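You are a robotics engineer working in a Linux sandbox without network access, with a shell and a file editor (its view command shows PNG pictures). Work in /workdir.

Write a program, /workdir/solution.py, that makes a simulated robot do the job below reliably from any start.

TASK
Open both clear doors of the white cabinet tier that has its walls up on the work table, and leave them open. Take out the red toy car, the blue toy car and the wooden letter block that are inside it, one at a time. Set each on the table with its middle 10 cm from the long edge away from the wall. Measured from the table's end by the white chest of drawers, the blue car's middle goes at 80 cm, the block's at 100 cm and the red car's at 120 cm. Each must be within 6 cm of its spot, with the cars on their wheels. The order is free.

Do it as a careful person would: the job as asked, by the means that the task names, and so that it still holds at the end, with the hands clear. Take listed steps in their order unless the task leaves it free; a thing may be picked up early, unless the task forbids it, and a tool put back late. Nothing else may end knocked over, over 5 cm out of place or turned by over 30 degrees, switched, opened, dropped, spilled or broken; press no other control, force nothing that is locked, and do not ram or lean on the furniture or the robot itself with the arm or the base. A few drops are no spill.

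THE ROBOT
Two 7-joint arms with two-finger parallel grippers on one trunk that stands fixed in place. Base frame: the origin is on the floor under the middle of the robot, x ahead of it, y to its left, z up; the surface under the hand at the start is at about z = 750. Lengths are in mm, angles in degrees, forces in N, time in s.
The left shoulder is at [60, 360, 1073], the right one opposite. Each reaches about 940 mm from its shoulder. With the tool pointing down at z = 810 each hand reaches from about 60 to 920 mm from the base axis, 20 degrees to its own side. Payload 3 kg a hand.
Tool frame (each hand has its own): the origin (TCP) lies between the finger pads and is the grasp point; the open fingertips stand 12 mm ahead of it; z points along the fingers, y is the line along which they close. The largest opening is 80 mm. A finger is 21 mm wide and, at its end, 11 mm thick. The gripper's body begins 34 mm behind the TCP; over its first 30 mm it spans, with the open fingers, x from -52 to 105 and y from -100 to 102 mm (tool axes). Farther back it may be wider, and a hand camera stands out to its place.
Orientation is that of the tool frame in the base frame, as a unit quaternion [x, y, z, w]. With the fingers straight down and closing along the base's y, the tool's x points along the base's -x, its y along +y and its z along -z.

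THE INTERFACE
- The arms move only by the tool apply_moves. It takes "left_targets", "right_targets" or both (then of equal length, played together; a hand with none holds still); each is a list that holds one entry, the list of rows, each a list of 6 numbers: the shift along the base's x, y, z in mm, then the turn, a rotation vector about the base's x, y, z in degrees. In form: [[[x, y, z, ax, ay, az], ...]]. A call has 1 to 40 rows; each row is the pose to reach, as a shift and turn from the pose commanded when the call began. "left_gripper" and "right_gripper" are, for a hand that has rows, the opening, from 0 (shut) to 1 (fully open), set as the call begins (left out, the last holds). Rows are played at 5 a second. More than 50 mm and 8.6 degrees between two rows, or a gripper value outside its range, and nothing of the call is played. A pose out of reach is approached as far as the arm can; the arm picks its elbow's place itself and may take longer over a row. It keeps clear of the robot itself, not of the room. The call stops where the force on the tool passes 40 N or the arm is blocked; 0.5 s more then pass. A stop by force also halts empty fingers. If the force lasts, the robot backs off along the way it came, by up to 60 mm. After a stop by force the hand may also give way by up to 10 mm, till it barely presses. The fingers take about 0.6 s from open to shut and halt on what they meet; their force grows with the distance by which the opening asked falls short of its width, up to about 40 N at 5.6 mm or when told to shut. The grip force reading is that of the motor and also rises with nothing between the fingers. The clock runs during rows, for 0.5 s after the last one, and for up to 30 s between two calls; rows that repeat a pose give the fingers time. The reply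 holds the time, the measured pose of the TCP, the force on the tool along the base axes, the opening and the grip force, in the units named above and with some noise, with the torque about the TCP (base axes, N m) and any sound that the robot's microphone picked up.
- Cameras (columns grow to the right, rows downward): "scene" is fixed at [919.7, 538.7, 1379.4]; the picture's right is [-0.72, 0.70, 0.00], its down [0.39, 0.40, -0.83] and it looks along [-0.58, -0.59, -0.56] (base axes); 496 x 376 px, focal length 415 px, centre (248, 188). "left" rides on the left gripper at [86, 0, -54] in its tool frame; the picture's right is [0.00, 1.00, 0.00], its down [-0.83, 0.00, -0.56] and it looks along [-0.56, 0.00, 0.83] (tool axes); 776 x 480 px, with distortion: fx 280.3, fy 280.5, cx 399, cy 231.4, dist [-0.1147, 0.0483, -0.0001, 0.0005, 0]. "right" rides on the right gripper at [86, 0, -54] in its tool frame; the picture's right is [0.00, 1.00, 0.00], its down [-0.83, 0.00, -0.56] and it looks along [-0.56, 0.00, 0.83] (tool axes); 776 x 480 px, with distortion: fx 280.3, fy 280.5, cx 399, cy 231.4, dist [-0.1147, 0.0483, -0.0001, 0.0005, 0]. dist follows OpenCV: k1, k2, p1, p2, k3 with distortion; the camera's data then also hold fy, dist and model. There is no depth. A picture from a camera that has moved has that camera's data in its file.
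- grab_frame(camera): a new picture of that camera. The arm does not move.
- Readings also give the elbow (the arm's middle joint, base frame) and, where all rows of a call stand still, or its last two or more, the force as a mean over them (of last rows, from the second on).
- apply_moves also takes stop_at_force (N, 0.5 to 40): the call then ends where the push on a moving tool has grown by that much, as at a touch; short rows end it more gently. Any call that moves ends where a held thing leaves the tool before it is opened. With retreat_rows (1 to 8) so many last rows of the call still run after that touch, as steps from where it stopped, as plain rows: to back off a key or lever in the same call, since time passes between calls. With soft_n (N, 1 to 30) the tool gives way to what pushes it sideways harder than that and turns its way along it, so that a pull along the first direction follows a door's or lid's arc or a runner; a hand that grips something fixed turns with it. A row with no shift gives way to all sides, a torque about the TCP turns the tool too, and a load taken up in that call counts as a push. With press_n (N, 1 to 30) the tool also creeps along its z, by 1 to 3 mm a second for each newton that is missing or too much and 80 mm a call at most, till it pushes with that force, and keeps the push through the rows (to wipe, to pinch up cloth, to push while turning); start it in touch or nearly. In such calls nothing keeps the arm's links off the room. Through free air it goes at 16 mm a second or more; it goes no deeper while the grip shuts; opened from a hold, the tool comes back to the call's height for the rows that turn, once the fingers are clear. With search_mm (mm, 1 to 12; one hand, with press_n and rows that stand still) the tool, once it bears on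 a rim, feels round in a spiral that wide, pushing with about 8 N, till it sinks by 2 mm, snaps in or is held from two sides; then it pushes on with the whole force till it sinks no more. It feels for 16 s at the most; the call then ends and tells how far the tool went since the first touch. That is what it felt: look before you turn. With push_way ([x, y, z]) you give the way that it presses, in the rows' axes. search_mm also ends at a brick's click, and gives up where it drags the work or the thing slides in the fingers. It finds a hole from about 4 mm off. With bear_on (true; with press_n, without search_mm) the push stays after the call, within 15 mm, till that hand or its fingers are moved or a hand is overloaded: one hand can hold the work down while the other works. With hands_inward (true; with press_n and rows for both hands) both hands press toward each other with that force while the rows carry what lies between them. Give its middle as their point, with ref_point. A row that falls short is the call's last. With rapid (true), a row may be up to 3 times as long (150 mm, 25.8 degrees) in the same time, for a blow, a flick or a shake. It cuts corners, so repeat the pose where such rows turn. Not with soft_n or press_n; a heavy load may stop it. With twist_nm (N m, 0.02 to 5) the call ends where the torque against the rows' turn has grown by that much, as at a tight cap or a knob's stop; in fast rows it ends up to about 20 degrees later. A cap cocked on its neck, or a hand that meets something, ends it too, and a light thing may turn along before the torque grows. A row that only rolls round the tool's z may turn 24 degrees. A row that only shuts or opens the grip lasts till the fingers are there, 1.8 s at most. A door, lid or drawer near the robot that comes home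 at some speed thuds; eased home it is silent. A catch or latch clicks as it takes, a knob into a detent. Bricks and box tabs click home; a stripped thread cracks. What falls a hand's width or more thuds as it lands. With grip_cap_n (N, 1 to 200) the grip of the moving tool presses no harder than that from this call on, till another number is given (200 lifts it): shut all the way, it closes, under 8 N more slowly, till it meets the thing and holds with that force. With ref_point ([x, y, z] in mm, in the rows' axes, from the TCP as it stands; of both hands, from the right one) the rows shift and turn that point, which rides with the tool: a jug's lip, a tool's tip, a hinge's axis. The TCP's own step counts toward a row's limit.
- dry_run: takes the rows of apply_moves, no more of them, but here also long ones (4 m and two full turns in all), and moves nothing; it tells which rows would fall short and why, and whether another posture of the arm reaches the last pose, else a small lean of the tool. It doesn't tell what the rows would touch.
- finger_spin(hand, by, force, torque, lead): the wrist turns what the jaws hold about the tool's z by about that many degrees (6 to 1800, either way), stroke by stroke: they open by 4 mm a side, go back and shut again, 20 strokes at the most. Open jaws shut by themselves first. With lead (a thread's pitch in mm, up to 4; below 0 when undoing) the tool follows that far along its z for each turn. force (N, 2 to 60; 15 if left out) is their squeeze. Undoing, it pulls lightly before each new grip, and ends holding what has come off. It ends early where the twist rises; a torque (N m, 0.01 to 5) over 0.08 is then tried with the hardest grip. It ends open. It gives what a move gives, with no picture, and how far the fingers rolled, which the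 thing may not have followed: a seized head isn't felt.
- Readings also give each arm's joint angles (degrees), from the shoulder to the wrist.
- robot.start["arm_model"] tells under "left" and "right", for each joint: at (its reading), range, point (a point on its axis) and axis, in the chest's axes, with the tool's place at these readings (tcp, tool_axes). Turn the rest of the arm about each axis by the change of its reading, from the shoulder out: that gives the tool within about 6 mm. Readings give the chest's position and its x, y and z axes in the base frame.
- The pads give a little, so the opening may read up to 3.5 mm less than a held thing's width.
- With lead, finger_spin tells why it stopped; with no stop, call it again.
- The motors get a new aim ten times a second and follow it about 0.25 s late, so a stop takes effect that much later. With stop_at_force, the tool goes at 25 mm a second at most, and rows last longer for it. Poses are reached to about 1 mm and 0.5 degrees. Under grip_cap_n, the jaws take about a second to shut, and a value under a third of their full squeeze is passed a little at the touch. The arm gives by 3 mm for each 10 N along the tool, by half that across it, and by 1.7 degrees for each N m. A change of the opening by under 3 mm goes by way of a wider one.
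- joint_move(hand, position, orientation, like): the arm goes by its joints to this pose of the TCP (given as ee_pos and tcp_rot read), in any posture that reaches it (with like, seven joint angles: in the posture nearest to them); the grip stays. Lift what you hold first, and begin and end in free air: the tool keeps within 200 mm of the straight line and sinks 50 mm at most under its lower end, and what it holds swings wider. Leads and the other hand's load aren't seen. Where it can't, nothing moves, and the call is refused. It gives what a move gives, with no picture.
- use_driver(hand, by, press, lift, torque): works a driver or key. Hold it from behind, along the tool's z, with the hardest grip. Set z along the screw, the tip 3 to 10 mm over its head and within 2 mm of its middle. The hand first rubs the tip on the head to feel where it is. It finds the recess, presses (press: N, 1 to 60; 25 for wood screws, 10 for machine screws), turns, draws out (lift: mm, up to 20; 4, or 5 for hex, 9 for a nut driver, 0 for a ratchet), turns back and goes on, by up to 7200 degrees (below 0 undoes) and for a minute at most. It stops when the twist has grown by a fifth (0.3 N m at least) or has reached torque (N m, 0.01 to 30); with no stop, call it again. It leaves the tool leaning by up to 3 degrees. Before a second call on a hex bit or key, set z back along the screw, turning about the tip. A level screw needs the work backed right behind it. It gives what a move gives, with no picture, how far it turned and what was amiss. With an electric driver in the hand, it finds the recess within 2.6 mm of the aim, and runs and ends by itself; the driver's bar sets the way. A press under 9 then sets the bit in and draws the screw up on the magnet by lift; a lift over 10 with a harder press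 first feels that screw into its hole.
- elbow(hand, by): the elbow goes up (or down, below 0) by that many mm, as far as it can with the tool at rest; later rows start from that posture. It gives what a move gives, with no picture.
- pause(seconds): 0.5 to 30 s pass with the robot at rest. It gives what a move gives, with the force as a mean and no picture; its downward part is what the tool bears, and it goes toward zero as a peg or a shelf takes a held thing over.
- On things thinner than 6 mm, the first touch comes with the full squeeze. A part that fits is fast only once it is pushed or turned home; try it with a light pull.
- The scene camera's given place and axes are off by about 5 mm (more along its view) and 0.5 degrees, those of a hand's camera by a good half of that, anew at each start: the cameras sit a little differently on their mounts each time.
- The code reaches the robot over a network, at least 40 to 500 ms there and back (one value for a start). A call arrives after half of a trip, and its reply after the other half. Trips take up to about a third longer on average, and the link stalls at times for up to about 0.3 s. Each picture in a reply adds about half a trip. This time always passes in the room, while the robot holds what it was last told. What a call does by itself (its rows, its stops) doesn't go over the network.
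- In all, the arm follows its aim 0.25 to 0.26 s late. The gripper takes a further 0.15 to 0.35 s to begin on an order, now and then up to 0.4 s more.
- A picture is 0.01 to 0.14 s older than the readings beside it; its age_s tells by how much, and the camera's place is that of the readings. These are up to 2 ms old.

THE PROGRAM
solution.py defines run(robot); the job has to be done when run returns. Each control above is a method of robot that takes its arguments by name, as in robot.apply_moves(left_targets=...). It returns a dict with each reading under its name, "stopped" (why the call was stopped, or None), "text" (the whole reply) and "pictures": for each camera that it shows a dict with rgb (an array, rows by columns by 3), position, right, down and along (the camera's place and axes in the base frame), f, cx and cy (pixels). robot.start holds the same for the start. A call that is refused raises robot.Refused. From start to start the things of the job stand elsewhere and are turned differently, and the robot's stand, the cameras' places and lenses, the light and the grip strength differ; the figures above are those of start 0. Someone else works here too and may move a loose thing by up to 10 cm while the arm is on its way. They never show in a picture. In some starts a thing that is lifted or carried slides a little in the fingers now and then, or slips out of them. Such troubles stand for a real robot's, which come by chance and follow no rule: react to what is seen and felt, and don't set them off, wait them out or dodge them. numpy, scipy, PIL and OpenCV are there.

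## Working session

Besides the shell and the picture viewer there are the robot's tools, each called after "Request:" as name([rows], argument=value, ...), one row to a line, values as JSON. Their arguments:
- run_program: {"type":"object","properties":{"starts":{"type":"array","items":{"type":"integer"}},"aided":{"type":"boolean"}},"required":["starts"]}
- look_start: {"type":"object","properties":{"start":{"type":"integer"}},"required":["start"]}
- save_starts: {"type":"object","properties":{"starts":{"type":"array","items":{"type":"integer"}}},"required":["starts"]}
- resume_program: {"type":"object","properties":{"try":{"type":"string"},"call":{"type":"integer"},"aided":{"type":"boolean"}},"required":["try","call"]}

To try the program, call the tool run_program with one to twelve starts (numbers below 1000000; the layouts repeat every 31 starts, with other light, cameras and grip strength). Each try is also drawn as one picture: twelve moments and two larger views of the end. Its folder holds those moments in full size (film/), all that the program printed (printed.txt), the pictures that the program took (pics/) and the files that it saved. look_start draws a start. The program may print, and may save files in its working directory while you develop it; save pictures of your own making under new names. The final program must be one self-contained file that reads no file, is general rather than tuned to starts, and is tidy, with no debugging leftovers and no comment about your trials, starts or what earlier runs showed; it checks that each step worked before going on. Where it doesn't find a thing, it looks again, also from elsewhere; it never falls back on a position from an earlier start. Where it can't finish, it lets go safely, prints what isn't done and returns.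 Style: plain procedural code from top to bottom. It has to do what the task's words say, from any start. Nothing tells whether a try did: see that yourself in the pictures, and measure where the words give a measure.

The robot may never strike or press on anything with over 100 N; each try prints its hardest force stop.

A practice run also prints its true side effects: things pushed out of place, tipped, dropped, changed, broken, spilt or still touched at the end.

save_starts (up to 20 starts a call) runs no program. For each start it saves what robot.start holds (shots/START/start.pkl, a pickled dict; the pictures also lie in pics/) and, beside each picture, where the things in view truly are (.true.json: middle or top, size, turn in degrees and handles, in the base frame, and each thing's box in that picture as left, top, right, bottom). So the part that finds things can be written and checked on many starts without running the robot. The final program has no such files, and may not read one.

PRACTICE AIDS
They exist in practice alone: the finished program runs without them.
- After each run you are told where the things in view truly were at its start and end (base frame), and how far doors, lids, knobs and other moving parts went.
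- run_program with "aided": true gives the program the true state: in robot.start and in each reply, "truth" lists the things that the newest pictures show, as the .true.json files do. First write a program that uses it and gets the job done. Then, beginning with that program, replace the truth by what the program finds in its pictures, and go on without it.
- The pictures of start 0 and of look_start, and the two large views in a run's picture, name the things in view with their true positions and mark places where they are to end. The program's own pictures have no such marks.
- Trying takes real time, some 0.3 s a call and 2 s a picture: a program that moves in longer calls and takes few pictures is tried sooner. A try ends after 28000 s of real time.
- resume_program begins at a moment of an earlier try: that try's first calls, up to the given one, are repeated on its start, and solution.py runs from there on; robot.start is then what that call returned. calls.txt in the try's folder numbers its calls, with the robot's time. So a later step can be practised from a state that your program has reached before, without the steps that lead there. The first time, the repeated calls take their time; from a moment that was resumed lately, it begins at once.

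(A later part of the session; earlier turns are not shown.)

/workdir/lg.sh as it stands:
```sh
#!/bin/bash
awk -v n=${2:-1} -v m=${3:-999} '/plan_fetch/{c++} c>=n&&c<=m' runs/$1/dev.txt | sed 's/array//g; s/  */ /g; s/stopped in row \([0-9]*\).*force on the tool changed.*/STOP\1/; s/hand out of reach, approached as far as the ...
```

```bash
cd /workdir; W=190 ./lg.sh 018_start0 | head -70
```

```text
 > plan_fetch ('red car', 'right', ([734.1, 109.5, 805. , 105.1, -11.4, -31. ]), 15, ([ 70., 23., -42., 99., 51., 55., -102.]), ([ 405.4, -101.2, 845. , 120. , 0. , 88. ]), 'pred', ([ 47., 6
51 130.6 j l [ 399 650 1099] F [1 0 0] w 79.4 J [ 24 -36 -56 133 -30 72 -16]
52 133.5 j r [ 605 74 1074] F [0 0 0] w 80.0 J [ 72 23 -44 99 52 55 -103]
53 134.9 a r [ 713 75 1022] F [0 0 1] w 70.1 J [ 54 44 -38 74 60 65 -105]
54 PIC 6 [('toy', 738, 110, 794, -90.0, 0), ('toy', 739, -110, 794, -90.0, 0), ('let', 709, 0, 781, -90.0, 0)] [[558.0, 0.0]] [132.7, 135.8]
 > see_car ('red car', ([737.4, 109.5, 270.1]), 0, 1.13) 0.5s
55 143.3 a r [736 73 858] F [ 0 0 -1] w 70.1 J [ 47 59 -29 69 69 55 -116]
56 PIC 7 [('toy', 738, 110, 794, -90.0, 0), ('toy', 739, -110, 794, -90.0, 0), ('let', 709, 0, 781, -90.0, 0)] [[558.0, 0.0]] [132.7, 135.8]
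 > see_car ('red car', ([737.5, 111.9, 271.2]), 0, 1.06) 0.7s
57 147.8 a r [740 110 805] F [ 0 -1 -1] w 70.1 J [ 46 70 -28 56 70 54 -112]
58 149.9 a r [741 110 808] F [1 0 6] w 37.8 J [ 46 70 -28 56 70 54 -112]
59 151.6 a r [734 75 857] F [ 0 0 -1] w 37.8 J [ 47 59 -29 69 69 54 -116]
60 153.7 a r [ 712 78 1021] F [ 0 1 -1] w 37.8 J [ 55 44 -38 74 60 64 -105]
61 157.3 a r [424 53 981] F [-1 0 4] w 37.8 J [119 49 -69 106 -4 77 -64] stops so far: 1, the hardest at 41 N stopped in row 14 (right hand): the force on the tool passed its limit at 41 N (
62 158.4 a r [424 53 981] F [-1 1 2] w 37.8 J [119 49 -69 106 -4 77 -64] stops so far: 1, the hardest at 41 N STOP2
63 160.5 a r [426 52 982] F [2 1 4] w 79.6 J [119 49 -69 106 -4 77 -64] heard: thud stops so far: 1, the hardest at 41 N
64 162.3 a r [ 402 100 1018] F [ 0 -1 0] w 79.8 J [118 49 -67 96 -4 86 -63] stops so far: 1, the hardest at 41 N
65 PIC 8 [('toy', 454, -79, 800, -75.0, 77), ('toy', 611, -102, 794, -74.0, 0), ('let', 552, -4, 781, -74.0, 0)] [[405.0, -47.0]] [139.0, 137.2]
 > see_car ('red car', ([459. , -85.2, 276.3]), 111, 0.49) 0.4s
66 164.3 a r [ 404 98 1075] F [0 0 0] w 79.8 J [118 46 -70 92 -6 91 -66] stops so far: 1, the hardest at 41 N
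*** TIPPED red car
67 165.2 a r [ 404 99 1074] F [1 0 0] w 79.8 J [118 46 -70 92 -6 91 -66] stops so far: 1, the hardest at 41 N
68 168.9 j r [ 485 -2 1075] F [1 0 0] w 79.8 J [ 46 1 -6 116 0 63 40] stops so far: 1, the hardest at 41 N
69 PIC 9 [('toy', 454, -79, 800, -75.0, 77), ('toy', 611, -102, 794, -74.0, 0), ('let', 552, -4, 781, -74.0, 0)] [[405.0, -47.0]] [139.0, 137.2]
70 170.8 j r [ 430 -1 1091] F [0 0 0] w 79.8 J [ 48 -6 -4 123 0 63 44] stops so far: 1, the hardest at 41 N
71 PIC 10 [('toy', 454, -79, 800, -75.0, 77), ('toy', 611, -102, 794, -74.0, 0), ('let', 552, -4, 781, -74.0, 0)] [[405.0, -47.0]] [139.0, 137.2]
72 173.6 j r [ 330 100 1090] F [-1 -1 0] w 79.8 J [ 54 -3 5 120 0 64 59] stops so far: 1, the hardest at 41 N
73 PIC 11 [('toy', 454, -79, 800, -75.0, 77), ('toy', 611, -102, 794, -74.0, 0), ('let', 552, -4, 781, -74.0, 0)] [[405.0, -47.0]] [139.0, 137.2]
74 177.9 j r [ 377 -198 1074] F [-1 -1 1] w 79.8 J [ 28 -35 -1 151 -1 64 10] stops so far: 1, the hardest at 41 N
75 PIC 12 [('toy', 454, -79, 800, -75.0, 77), ('toy', 611, -102, 794, -74.0, 0), ('let', 552, -4, 781, -74.0, 0)] [[405.0, -47.0]] [139.0, 137.2]
76 181.4 j r [ 512 -52 1075] F [ 0 -1 0] w 79.8 J [ 30 0 4 118 0 62 17] stops so far: 1, the hardest at 41 N
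77 PIC 13 [('toy', 454, -79, 800, -75.0, 77), ('toy', 611, -102, 794, -74.0, 0), ('let', 552, -4, 781, -74.0, 0)] [[405.0, -47.0]] [139.0, 137.2]
 > see_car ('red car', ([461.6, -75.7, 284.5]), 111, 0.82) 0.4s
 > see_car ('blue car', ([ 607.7, -101. , 287.3]), 0, 0.97) 0.3s
 > see_block (([551.2, -3.4, 16.9]), 763.0, 0.69) 0.5s
 > plan_fetch None 10.1s
 > plan_fetch None 11.1s
 > plan_fetch ('block', 'left', ([551.2, -3.4, 796.4, -71.1, -16.7, -17.2]), 22, ([-41., -13., 80., 120., 18., 63., -40.]), ([282.1, 5.3, 783.4, -0.1, 0. , -17.2]), 'pred', ([-113., -43., 14
78 215.2 j r [ 401 -649 1100] F [-1 1 0] w 79.8 J [ 24 -36 -55 133 -30 72 -16] stops so far: 1, the hardest at 41 N
79 219.9 j l [ 448 -16 1075] F [0 1 0] w 79.4 J [-39 -11 79 120 15 62 -38] stops so far: 1, the hardest at 41 N
80 221.4 a l [ 555 17 1024] F [0 0 0] w 68.0 J [-87 -25 114 109 29 63 -56] stops so far: 1, the hardest at 41 N
81 PIC 14 [('toy', 454, -79, 800, -75.0, 77), ('toy', 611, -102, 794, -74.0, 0), ('let', 552, -4, 781, -74.0, 0)] [[405.0, -47.0]] [139.0, 137.2]
 > see_block (([550.8, -3. , 15. ]), 763.0, 1.0) 0.9s
82 230.3 a l [564 22 856] F [0 0 1] w 68.0 J [-110 -38 136 112 64 57 -81] stops so far: 1, the hardest at 41 N
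83 PIC 15 [('toy', 454, -79, 800, -75.0, 77), ('toy', 611, -102, 794, -74.0, 0), ('let', 552, -4, 781, -74.0, 0)] [[405.0, -47.0]] [139.0, 137.2]
 > see_block (([551. , -1.4, 10.5]), 763.0, 0.87) 0.8s
84 235.0 a l [551 0 797] F [0 0 1] w 68.0 J [-112 -44 141 110 70 54 -84] stops so far: 1, the hardest at 41 N
85 236.9 a l [552 0 800] F [1 1 8] w 36.7 J [-112 -44 141 110 69 53 -84] stops so far: 1, the hardest at 41 N
86 238.4 a l [561 20 851] F [ 0 0 -2] w 36.6 J [-111 -38 137 112 64 57 -81] stops so far: 1, the hardest at 41 N
87 240.4 a l [ 552 16 1024] F [ 0 0 -1] w 36.6 J [-87 -24 115 110 28 62 -55] stops so far: 1, the hardest at 41 N
88 245.0 a l [281 6 873] F [-1 -1 0] w 35.4 J [-22 -46 98 153 65 32 21] stops so far: 1, the hardest at 41 N
89 250.4 a l [281 5 789] F [0 0 0] w 35.3 J [-39 -48 120 147 82 23 11] stops so far: 1, the hardest at 41 N STOP23
90 252.2 a l [281 5 789] F [0 0 0] w 79.3 J [-39 -48 120 147 82 23 11] stops so far: 1, the hardest at 41 N
91 253.9 a l [262 6 853] F [ 1 1 -1] w 79.3 J [-22 -45 103 154 67 29 23] stops so far: 1, the hardest at 41 N
92 PIC 16 [('toy', 454, -79, 800, -75.0, 77), ('toy', 611, -102, 794, -74.0, 0), ('let', 286, 5, 768, 0.0, 0)] [[405.0, -47.0]] [139.0, 137.2]
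 > see_block (([279.4, 4.1, 7.5]), 750.0, 0.71) 0.5s
93 256.6 a l [ 264 5 1076] F [0 0 0] w 79.3 J [ -1 -58 59 147 40 63 30] stops so far: 1, the hardest at 41 N
94 259.2 j l [ 341 -74 1074] F [0 0 0] w 79.3 J [ 48 -5 8 124 1 61 74] stops so far: 1, the hardest at 41 N
95 PIC 17 [('toy', 454, -79, 800, -75.0, 77), ('toy', 611, -102, 794, -74.0, 0), ('let', 286, 5, 768, 0.0, 0)] [[405.0, -47.0]] [139.0, 137.2]
96 261.3 j l [ 490 8 1075] F [ 0 1 -1] w 79.3 J [ 39 1 0 116 0 63 55] stops so far: 1, the hardest at 41 N
97 PIC 18 [('toy', 454, -79, 800, -75.0, 77), ('toy', 611, -102, 794, -74.0, 0), ('let', 286, 5, 768, 0.0, 0)] [[405.0, -47.0]] [139.0, 137.2]
 > see_car ('red car', ([459.6, -78.5, 285.3]), 111, 0.83) 0.3s
 > see_car ('blue car', ([ 606.3, -103.5, 287.6]), 0, 1.0) 0.3s
 > see_block (([ 496.2, -304.7, -22.5]), 750.0, 0.19) 0.4s
98 264.4 j l [ 332 35 1075] F [0 0 0] w 79.3 J [ 46 -18 1 137 6 67 45] stops so far: 1, the hardest at 41 N
99 PIC 19 [('toy', 454, -79, 800, -75.0, 77), ('toy', 611, -102, 794, -74.0, 0), ('let', 286, 5, 768, 0.0, 0)] [[405.0, -47.0]] [139.0, 137.2]
 > see_car ('red car', ([458.9, -78. , 287.9]), 111, 0.84) 0.3s
 > see_car ('blue car', ([ 607. , -106. , 464.3]), 0, 0.67) 0.3s
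 > see_block (([281.2, 4.7, 0. ]), 750.0, 0.88) 0.8s
 > plan_fetch None 9.1s
```

View /workdir/runs/018_start0/film.png

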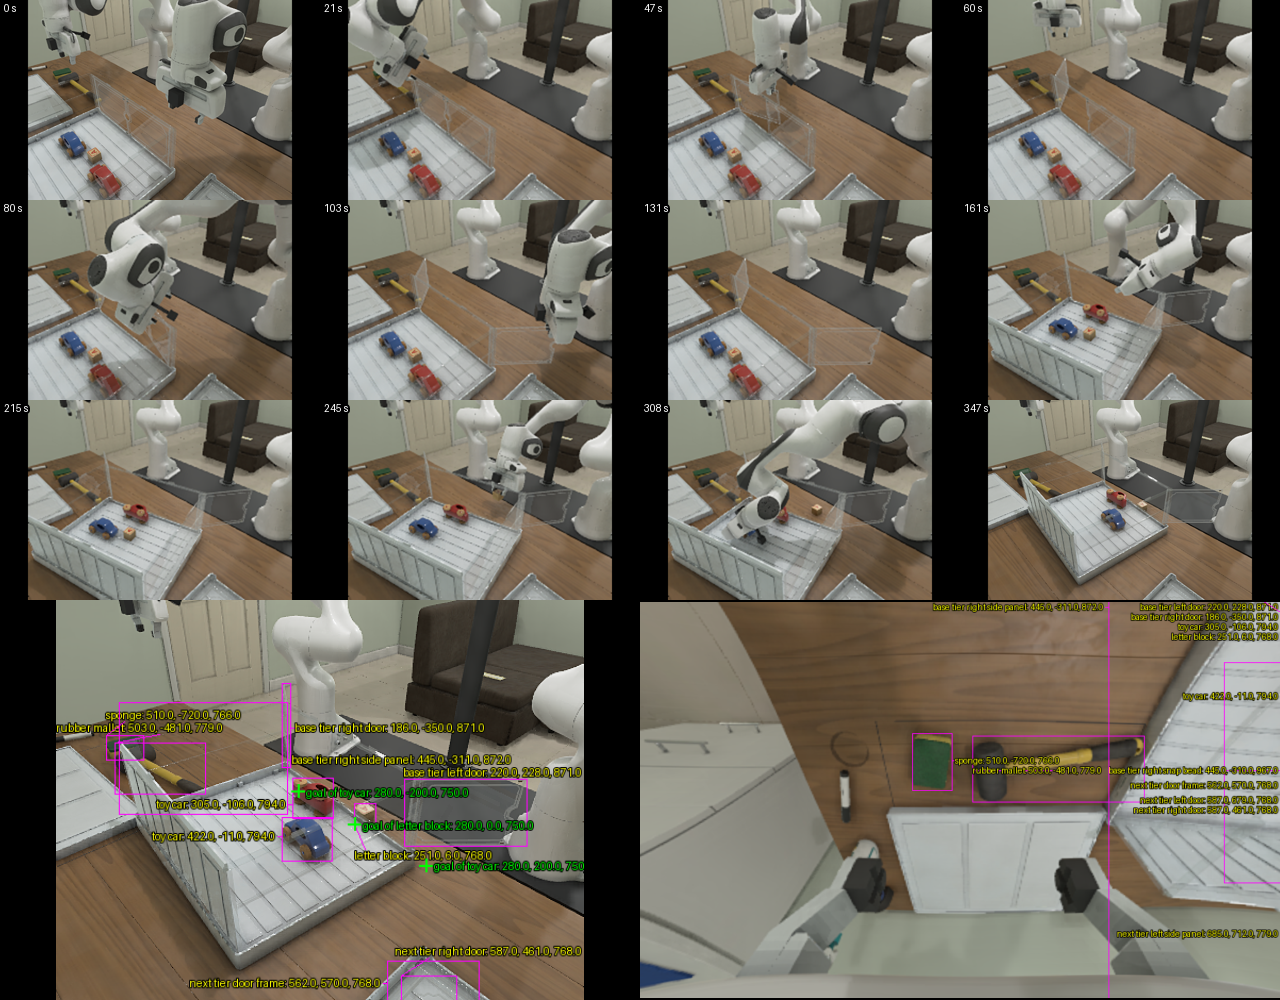

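```bash
cd /workdir; sed -i 's/s\/hand out of reach/s\/stops so far: [0-9]*, the hardest at [0-9]* N\/\/; s\/hand out of reach/' lg.sh; W=170 ./lg.sh 018_start18 | grep "plan_fetch\|PIC\|TIPPED\|stopped\|thud" | awk '{k=$0; sub(/^[0-9]+ PIC [0-9]+/,"",k); if (k!=p || $2!="PIC") print; if ($2=="PIC") p=k}' | head -60
```

```text
 > plan_fetch ('red car', 'right', ([764.3, 21.7, 808.2, -77.1, 2.1, 47.4]), 21, ([ 64., 27., -53., 98., 68., 77., 66.]), ([439.1, 17.2, 863. , -60. , 0. , -88. ]), 'pred
53 PIC 6 [('toy', 764, 22, 794, -90.0, 0), ('toy', 762, -198, 794, -90.0, 0), ('let', 733, -88, 781, -90.0, 0)] [[582.0, -87.0]] [135.5, 134.7]
60 148.6 a r [ 460 -18 1018] F [-1 0 0] w 38.0 J [125 46 -86 118 13 69 98]  stopped in row 13 (right hand): the force on the tool passed its limit at 60 N (the readings a
63 153.3 a r [ 444 17 1071] F [0 1 0] w 80.1 J [126 46 -88 110 12 78 99] heard: thud 
64 PIC 8 [('toy', 471, -61, 833, 102.0, 91), ('toy', 669, -173, 794, -74.0, 0), ('let', 611, -75, 781, -74.0, 0)] [[464.0, -118.0]] [137.9, 135.1]
*** TIPPED red car
67 PIC 9 [('toy', 556, -96, 794, 119.0, 0), ('toy', 669, -173, 794, -74.0, 0), ('let', 611, -75, 781, -74.0, 0)] [[464.0, -118.0]] [137.9, 135.1]
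 > plan_fetch ('red car', 'left', ([553.3, -96.9, 799. , -60.6, -10. , 10. ]), 15, ([ 13., 36., 46., 75., -16., 90., -5.]), ([ 330.9, -270.2, 786. , -90.1, 0. , 10. ]), '
 > plan_fetch ('red car', 'right', ([560.9, -93.7, 799. , -59.3, -10. , 10. ]), 16, ([ 24., 2., 1., 114., 9., 75., 82.]), ([277.8, -68. , 786. , 89.9, 0. , 10. ]), 'pred'
 > plan_fetch ('red car', 'left', ([553.7, -96.4, 801.5, -63.4, -17.9, -11.5]), 17, ([ 84., 20., -47., 100., 28., 68., -35.]), ([ 330.2, -269.8, 788.5, -90.1, 0. , -11.5]
121 PIC 24 [('toy', 556, -96, 794, 119.0, 0), ('toy', 669, -173, 794, -74.0, 0), ('let', 611, -76, 781, -74.0, 0)] [[464.0, -118.0]] [137.9, 135.1]
 > plan_fetch ('red car', 'right', ([559. , -93.1, 801.4, 107.4, 19.2, 7.9]), 20, ([-31., 1., 62., 116., -2., 71., -76.]), ([277.6, -66.3, 788.4, 89.9, 0. , 7.9]), 'pred'
 > plan_fetch ('red car', 'left', ([554.2, -96.9, 810.8, -60.5, -38.9, -2.4]), 17, ([ 6., 28., 38., 88., 19., 79., -23.]), ([ 329. , -268.2, 797.8, -90.1, 0. , -2.4]), 'p
153 PIC 32 [('toy', 556, -96, 794, 119.0, 0), ('toy', 669, -173, 794, -74.0, 0), ('let', 610, -76, 781, -74.0, 0)] [[464.0, -118.0]] [137.9, 135.1]
 > plan_fetch ('red car', 'right', ([558.7, -93. , 805.8, -51.1, -30.6, -7.8]), 22, ([-33., -5., 63., 120., 4., 64., 79.]), ([ 306.6, -164.7, 792.8, -90.1, 0. , -7.8]), '
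169 PIC 36 [('toy', 556, -96, 794, 119.0, 0), ('toy', 669, -173, 794, -74.0, 0), ('let', 609, -76, 781, -74.0, 0)] [[464.0, -118.0]] [137.9, 135.1]
 > plan_fetch ('red car', 'left', ([553.5, -96.4, 800.8, -61.2, -16.3, 10.1]), 18, ([ 81., 27., -44., 89., 21., 75., -27.]), ([ 330.3, -270. , 787.8, -90.1, 0. , 10.1]), 
185 PIC 40 [('toy', 556, -96, 794, 119.0, 0), ('toy', 669, -173, 794, -74.0, 0), ('let', 610, -75, 781, -74.0, 0)] [[464.0, -118.0]] [137.9, 135.1]
 > plan_fetch ('blue car', 'right', ([ 671.2, -168.9, 804.6, -73.1, -10. , -30. ]), 11, ([ 84., 5., -55., 115., -23., 80., 107.]), ([ 353.3, -253.9, 845. , 120. , 0. , 88
203 PIC 44 [('toy', 556, -96, 794, 119.0, 0), ('toy', 363, -271, 784, -60.0, 150), ('let', 610, -75, 781, -74.0, 0)] [[464.0, -118.0]] [137.9, 135.1]
*** TIPPED blue car
 > plan_fetch ('blue car', 'left', ([ 361.8, -274. , 783. , -74.7, 0. , 0. ]), 34, ([ 34., 35., 43., 77., -24., 77., 2.]), ([272.7, -80.4, 798.3, -90.1, 45. , 0. ]), 'pre
 > plan_fetch ('blue car', 'left', ([ 362. , -275.3, 783. , -74.1, 0. , 0. ]), 40, ([ 65., 29., -0., 78., 0., 74., -10.]), ([ 305.6, -162.9, 798.3, -90.1, 45. , 0. ]), 'p
 > plan_fetch ('blue car', 'right', ([ 362.8, -274. , 791.6, 108. , 10. , 30. ]), 21, ([ 31., -30., 5., 148., -23., 81., -68.]), ([279.3, -75.3, 807.9, 179.9, 45. , 30. ]
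 > plan_fetch ('blue car', 'right', ([ 361.9, -273.4, 791.2, -74.1, 0. , 30. ]), 23, ([-45., -44., 33., 151., 44., 91., 42.]), ([272.7, -80.4, 807.9, -0.1, 45. , 30. ]), 
 > plan_fetch ('blue car', 'left', ([ 361.5, -274.5, 783. , -74.6, 0. , 0. ]), 35, ([ 34., 35., 43., 77., -24., 77., 2.]), ([272.6, -80.7, 798.3, -90.1, 45. , 0. ]), 'pre
 > plan_fetch ('blue car', 'left', ([ 362.2, -275.3, 788.9, -74.7, 10. , -20. ]), 60, ([ 27., 17., 42., 107., -27., 41., 7.]), ([ 334.7, -259.4, 803.7, -90.1, 45. , -20. 
 > plan_fetch ('blue car', 'right', ([ 362.3, -275.4, 786.2, -73.7, -3. , -14.3]), 33, ([-32., -61., 45., 154., 34., 79., 61.]), ([ 305.9, -163.4, 801.7, -0.1, -45. , -14
 > plan_fetch ('block', 'left', ([612.7, -77.9, 784.1, 18.2, -2.7, 16.4]), 10, ([45., 18., 0., 94., 3., 69., 62.]), ([279.6, -42.7, 771.1, -0.1, 0. , 16.4]), 'pred', ([33
 > plan_fetch ('block', 'right', ([612.7, -77.9, 787.5, 30.4, -4.9, 24.6]), 9, ([ 13., 2., 18., 114., -2., 73., 2.]), ([279.6, -42.7, 774.5, 89.9, 0. , 24.6]), 'pred', ([
380 PIC 110 [('toy', 556, -96, 794, 119.0, 0), ('toy', 363, -271, 784, -60.0, 150), ('let', 280, -46, 768, 0.0, 0)] [[464.0, -118.0]] [137.9, 135.1]
 > plan_fetch ('red car', 'right', ([561.7, -91.2, 800.9, 119.5, 13.2, -14.2]), 25, ([ 84., 8., -63., 111., 19., 81., -104.]), ([ 307.2, -165.1, 787.9, 179.9, 0. , -14.2]
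413 PIC 121 [('toy', 308, -165, 781, 180.0, 0), ('toy', 365, -274, 781, -54.0, 180), ('let', 280, -46, 768, 0.0, 0)] [[464.0, -118.0]] [137.9, 135.1]
 > plan_fetch None 23.7s
 > plan_fetch ('blue car', 'right', ([ 361.8, -275.6, 786. , 115.1, 10.2, 9.7]), 20, ([ -35., -56., 49., 149., 27., 81., -125.]), ([ 335.7, -261. , 800.4, -0.1, 45. , 9.7
 > plan_fetch ('blue car', 'right', ([ 363.1, -275.5, 785.8, 130.4, 1. , -13.4]), 20, ([ 66., -59., -46., 152., -34., 80., -85.]), ([ 330.3, -270.5, 801.5, 179.9, -45. , 
442 PIC 128 [('toy', 308, -165, 781, 180.0, 0), ('toy', 334, -243, 781, -1.0, 180), ('let', 280, -46, 768, 0.0, 0)] [[464.0, -118.0]] [137.9, 135.1]
 > plan_fetch ('blue car', 'right', ([ 331.2, -243.7, 799.2, 7.7, 38.1, 13.7]), 6, ([-40., -55., 38., 153., 41., 90., -33.]), ([ 330.3, -270.5, 801.6, -0.1, 45. , 13.7]),
460 PIC 133 [('toy', 308, -165, 781, -179.0, 0), ('toy', 329, -221, 781, 9.0, 180), ('let', 280, -46, 768, 0.0, 0)] [[464.0, -118.0]] [137.9, 135.1]
 > plan_fetch None 14.1s
 > plan_fetch None 13.9s
 > plan_fetch None 14.4s
```

```bash
cd /workdir; W=175 ./lg.sh 018_start18 2 3 | grep -v "PIC" | head -40; echo ...; W=175 ./lg.sh 018_start18 10 10 | grep -v "PIC" | head -14;  echo ...; W=200 ./lg.sh 018_start18 22 23 | head -60
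```

```text
 > plan_fetch ('red car', 'left', ([553.3, -96.9, 799. , -60.6, -10. , 10. ]), 15, ([ 13., 36., 46., 75., -16., 90., -5.]), ([ 330.9, -270.2, 786. , -90.1, 0. , 10. ]), 'pred'
76 175.9 j r [ 400 -650 1100] F [0 0 0] w 80.1 J [ 24 -36 -56 133 -30 72 -16] 
77 179.4 j l [ 514 -117 1075] F [0 1 1] w 79.8 J [ 14 35 42 75 -14 89 -6] 
78 180.6 a l [ 595 -93 1026] F [-1 0 0] w 69.8 J [ 16 46 38 62 -19 91 -13] 
 > see_car ('red car', ([561.5, -99. , 480. ]), 0, 1.04) 0.5s
80 188.4 a l [ 576 -104 863] F [0 1 0] w 69.8 J [ 16 54 36 76 -23 72 -9] 
 > see_car ('red car', ([560.5, -99.5, 116.8]), 0, 0.96) 0.6s
82 192.0 a l [ 565 -102 820] F [-1 -1 2] w 69.8 J [ 16 55 34 79 -24 67 -8]  STOP2
83 192.8 a l [ 565 -102 820] F [ 0 -1 0] w 69.7 J [ 16 55 34 79 -24 67 -8] 
84 194.0 a l [ 578 -102 861] F [-2 1 -1] w 69.8 J [ 16 54 35 75 -22 72 -10] 
85 195.8 a l [ 596 -91 1024] F [0 0 1] w 69.8 J [ 17 46 36 63 -18 91 -13] 
86 196.8 a l [ 596 -93 1073] F [ 1 -1 1] w 69.8 J [ 19 46 36 54 -18 98 -13] 
87 198.0 a l [ 596 -93 1073] F [ 0 0 -1] w 79.7 J [ 20 46 36 54 -18 98 -13] 
88 200.8 j l [ 398 -146 1075] F [-1 1 0] w 79.7 J [ 53 10 4 105 -1 65 74] 
90 203.4 j l [ 556 -60 1076] F [0 0 1] w 79.7 J [42 18 -2 94 0 68 56] 
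 > see_car ('red car', ([560.9, -93.7, 300.7]), 0, 1.05) 0.4s
 > see_car ('blue car', ([ 671.4, -168.9, 287. ]), 0, 0.84) 0.4s
 > see_block (([619.1, -72.2, 50.6]), 763.0, 0.33) 0.5s
 > plan_fetch ('red car', 'right', ([560.9, -93.7, 799. , -59.3, -10. , 10. ]), 16, ([ 24., 2., 1., 114., 9., 75., 82.]), ([277.8, -68. , 786. , 89.9, 0. , 10. ]), 'pred', ([ 
92 212.1 j l [ 400 650 1100] F [0 0 0] w 79.7 J [ 23 -36 -55 133 -30 72 -16] 
93 215.2 j r [ 520 -114 1075] F [-1 1 0] w 80.1 J [ 32 2 -7 114 9 76 82] 
94 217.1 a r [ 601 -89 1025] F [-1 -1 -1] w 70.0 J [30 19 -7 99 11 74 80] 
 > see_car ('red car', ([555.6, -95.3, 118.9]), 0, 1.12) 0.4s
96 225.0 a r [572 -98 863] F [0 0 0] w 70.0 J [ 30 27 -5 112 14 53 76] 
 > see_car ('red car', ([557.2, -95.5, 119.1]), 0, 1.13) 0.6s
98 228.6 a r [563 -94 820] F [0 0 0] w 70.0 J [ 30 31 -4 114 16 48 75]  STOP2
99 230.1 a r [563 -94 820] F [0 1 2] w 69.7 J [ 30 31 -4 114 16 48 75] 
100 231.3 a r [ 570 -103 860] F [0 1 0] w 70.0 J [ 30 26 -5 113 14 52 75] 
101 233.0 a r [ 601 -94 1024] F [-1 -1 0] w 70.0 J [29 18 -6 99 11 74 79] 
102 234.0 a r [ 602 -93 1073] F [0 1 0] w 70.0 J [29 17 -6 94 10 80 80] 
103 235.2 a r [ 602 -93 1073] F [0 1 0] w 79.9 J [29 17 -6 94 10 80 80] 
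104 237.5 j r [ 402 -136 1075] F [ 0 0 -1] w 79.9 J [ 32 -24 1 143 0 61 16] 
106 239.6 j r [ 568 -124 1075] F [0 0 1] w 79.9 J [ 28 2 -4 115 0 63 8] 
 > see_car ('red car', ([553.7, -96.4, 479.5]), 0, 1.14) 0.4s
 > see_car ('blue car', ([ 667. , -174. , 286.6]), 0, 1.05) 0.4s
 > see_block (([614.8, -72.6, -16.9]), 763.0, 0.33) 0.5s
...
 > plan_fetch ('blue car', 'left', ([ 361.8, -274. , 783. , -74.7, 0. , 0. ]), 34, ([ 34., 35., 43., 77., -24., 77., 2.]), ([272.7, -80.4, 798.3, -90.1, 45. , 0. ]), 'pred', (
214 583.8 j r [ 400 -650 1100] F [0 0 0] w 79.8 J [ 24 -36 -56 132 -30 72 -16] 
215 587.5 j l [ 362 -275 1075] F [-1 0 0] w 79.7 J [ 36 34 40 77 -22 76 1] 
216 589.7 a l [ 362 -275 1026] F [0 0 0] w 69.9 J [ 34 36 41 82 -24 70 3] 
 > see_car ('blue car', ([ 370.9, -286.3, 120.9]), 180, 0.7) 0.4s
218 591.2 a l [ 363 -274 1076] F [0 0 0] w 69.9 J [ 35 34 41 77 -23 76 1] 
219 592.4 a l [ 363 -274 1076] F [1 0 0] w 79.7 J [ 35 34 41 77 -23 76 1] 
220 594.9 j l [ 398 -147 1075] F [0 0 0] w 79.7 J [ 53 10 3 105 -1 65 74] 
222 596.7 j l [ 556 -58 1075] F [0 1 0] w 79.7 J [42 18 -2 94 0 68 56] 
 > see_car ('red car', ([559.6, -93.6, 479.4]), 0, 1.06) 0.5s
 > see_block (([618.7, -72.5, -37.5]), 763.0, 0.32) 0.5s
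224 599.7 j l [ 330 -13 1075] F [0 0 0] w 79.7 J [ 50 -12 2 131 7 66 49] 
 > see_car ('red car', ([555.7, -92.9, 482.1]), 0, 1.04) 0.4s
 > see_car ('blue car', ([ 363. , -262.1, 298.2]), 0, 0.33) 0.4s
...
 > plan_fetch ('blue car', 'right', ([ 363.1, -275.5, 785.8, 130.4, 1. , -13.4]), 20, ([ 66., -59., -46., 152., -34., 80., -85.]), ([ 330.3, -270.5, 801.5, 179.9, -45. , -13.4]), 'pred', ([ 106., -36.
426 1131.5 j r [ 373 -286 1075] F [1 0 0] w 79.8 J [ 64 -57 -44 152 -33 78 -87] 
427 1132.5 a r [ 375 -286 1026] F [0 0 0] w 69.9 J [ 63 -55 -49 157 -36 71 -87] 
428 PIC 126 [('toy', 308, -165, 781, 180.0, 0), ('toy', 365, -274, 781, -54.0, 180), ('let', 280, -46, 768, 0.0, 0)] [[464.0, -118.0]] [137.9, 135.1]
 > see_car ('blue car', ([ 365.7, -275.1, 305.3]), 180, 0.95) 0.4s
429 1140.7 a r [ 378 -286 851] F [ 0 -1 0] w 69.9 J [ 85 -35 -90 161 -44 39 -93] 
430 PIC 127 [('toy', 308, -165, 781, 180.0, 0), ('toy', 365, -274, 781, -54.0, 180), ('let', 280, -46, 768, 0.0, 0)] [[464.0, -118.0]] [137.9, 135.1]
 > see_car ('blue car', ([ 363.6, -273.6, 305.2]), 180, 0.96) 0.4s
431 1144.4 a r [ 364 -273 787] F [0 0 0] w 69.9 J [ 109 -32 -117 160 -54 26 -86] 
432 1146.2 a r [ 364 -273 787] F [0 0 0] w 37.8 J [ 109 -32 -117 160 -54 26 -86] 
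433 1147.6 a r [ 376 -285 850] F [ 0 1 -1] w 37.8 J [ 84 -35 -90 162 -44 38 -93] 
434 1148.4 a r [ 374 -286 850] F [0 0 0] w 37.8 J [ 84 -35 -90 162 -44 38 -93] 
435 1151.5 a r [ 330 -270 876] F [0 0 0] w 37.8 J [ 67 -66 -100 167 -40 48 -165] 
436 1155.9 a r [ 331 -271 802] F [ 1 0 -1] w 37.8 J [ 79 -64 -118 162 -49 39 -167] 
437 1157.8 a r [ 330 -270 802] F [0 1 3] w 79.6 J [ 79 -64 -118 162 -49 38 -167] 
438 1159.4 a r [ 346 -315 846] F [0 0 0] w 79.6 J [ 67 -65 -106 161 -41 51 -172] 
439 1161.2 a r [ 345 -314 1075] F [-1 1 0] w 79.6 J [ 56 -76 -64 156 -15 77 -158] 
440 1162.0 a r [ 345 -314 1074] F [0 0 0] w 79.6 J [ 56 -76 -64 156 -15 77 -158] 
441 1166.8 j r [ 397 -146 1075] F [0 0 0] w 79.6 J [ 32 -26 0 145 0 61 16] 
442 PIC 128 [('toy', 308, -165, 781, 180.0, 0), ('toy', 334, -243, 781, -1.0, 180), ('let', 280, -46, 768, 0.0, 0)] [[464.0, -118.0]] [137.9, 135.1]
443 1168.9 j r [ 569 -125 1075] F [-2 1 0] w 79.6 J [ 28 2 -4 116 0 62 8] 
444 PIC 129 [('toy', 308, -165, 781, 180.0, 0), ('toy', 334, -243, 781, -1.0, 180), ('let', 280, -46, 768, 0.0, 0)] [[464.0, -118.0]] [137.9, 135.1]
 > see_block (([ 872.2, -329.7, -21.6]), 750.0, 0.12) 0.5s
445 1171.2 j r [ 329 -74 1075] F [ 1 -1 0] w 79.6 J [ 42 -24 2 142 7 68 41] 
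446 PIC 130 [('toy', 308, -165, 781, 180.0, 0), ('toy', 334, -243, 781, -1.0, 180), ('let', 280, -46, 768, 0.0, 0)] [[464.0, -118.0]] [137.9, 135.1]
 > see_car ('red car', ([ 305.5, -165.7, 179.4]), 0, 0.94) 0.5s
 > see_car ('blue car', ([ 331.2, -243.7, 178.4]), 180, 0.76) 0.4s
 > see_block (([277.7, -46.2, 1.2]), 750.0, 0.85) 1.4s
 > plan_fetch ('blue car', 'right', ([ 331.2, -243.7, 799.2, 7.7, 38.1, 13.7]), 6, ([-40., -55., 38., 153., 41., 90., -33.]), ([ 330.3, -270.5, 801.6, -0.1, 45. , 13.7]), 'pred', ([-53., 17., 58., 162
447 1196.4 j r [ 352 -280 1075] F [ 0 0 -1] w 79.6 J [-36 -52 35 153 38 88 -31] 
448 1197.4 a r [ 352 -279 1025] F [0 0 0] w 69.6 J [-36 -50 40 158 43 80 -33] 
449 PIC 131 [('toy', 308, -165, 781, 180.0, 0), ('toy', 334, -243, 781, -1.0, 180), ('let', 280, -46, 768, 0.0, 0)] [[464.0, -118.0]] [137.9, 135.1]
 > see_car ('blue car', ([ 332.1, -242.4, 179.2]), 180, 0.93) 0.4s
450 1205.5 a r [ 351 -278 852] F [-1 0 0] w 69.6 J [-46 -1 47 159 46 54 -50] 
451 PIC 132 [('toy', 308, -165, 781, 180.0, 0), ('toy', 334, -243, 781, -1.0, 180), ('let', 280, -46, 768, 0.0, 0)] [[464.0, -118.0]] [137.9, 135.1]
 > see_car ('blue car', ([ 333.5, -241.7, 179.6]), 180, 0.85) 0.7s
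452 1210.1 a r [ 333 -242 803] F [0 0 2] w 69.6 J [-44 13 51 161 47 38 -50]  STOP2
453 1211.5 a r [ 335 -245 808] F [ 0 -3 23] w 12.4 J [-45 11 51 161 48 39 -51] 
454 1213.9 a r [ 337 -248 813] F [ 0 -1 0] w 70.1 J [-46 10 52 161 49 41 -52] 
455 1215.0 a r [ 351 -274 836] F [0 0 0] w 70.1 J [-48 4 49 159 43 49 -48] 
456 1217.1 a r [ 350 -279 1026] F [0 0 0] w 70.1 J [-36 -51 40 159 43 80 -32] 
457 1218.1 a r [ 351 -280 1077] F [0 0 0] w 70.1 J [-36 -53 35 153 39 88 -30] 
458 1219.1 a r [ 351 -280 1077] F [0 0 0] w 80.1 J [-36 -53 35 153 39 88 -30] 
459 1221.8 j r [ 397 -145 1075] F [0 0 0] w 80.1 J [ 32 -26 0 145 0 62 16] 
460 PIC 133 [('toy', 308, -165, 781, -179.0, 0), ('toy', 329, -221, 781, 9.0, 180), ('let', 280, -46, 768, 0.0, 0)] [[464.0, -118.0]] [137.9, 135.1]
461 1224.7 j r [ 568 -125 1076] F [0 0 0] w 80.1 J [ 28 2 -3 115 0 63 8] 
462 PIC 134 [('toy', 308, -165, 781, -179.0, 0), ('toy', 329, -221, 781, 9.0, 180), ('let', 280, -46, 768, 0.0, 0)] [[464.0, -118.0]] [137.9, 135.1]
 > see_block (([ 516.4, -366. , -30. ]), 750.0, 0.16) 0.4s
463 1227.8 j r [ 330 -73 1076] F [-1 0 0] w 80.1 J [ 42 -24 2 142 7 68 41] 
464 PIC 135 [('toy', 308, -165, 781, -179.0, 0), ('toy', 329, -221, 781, 9.0, 180), ('let', 280, -46, 768, 0.0, 0)] [[464.0, -118.0]] [137.9, 135.1]
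 > see_car ('red car', ([ 305.4, -165.9, 179.5]), 0, 0.94) 0.4s
 > see_car ('blue car', ([ 327.5, -221.2, 369.5]), 180, 0.82) 0.4s
 > see_block (([278.9, -46.2, 1.2]), 750.0, 0.84) 1.4s
```

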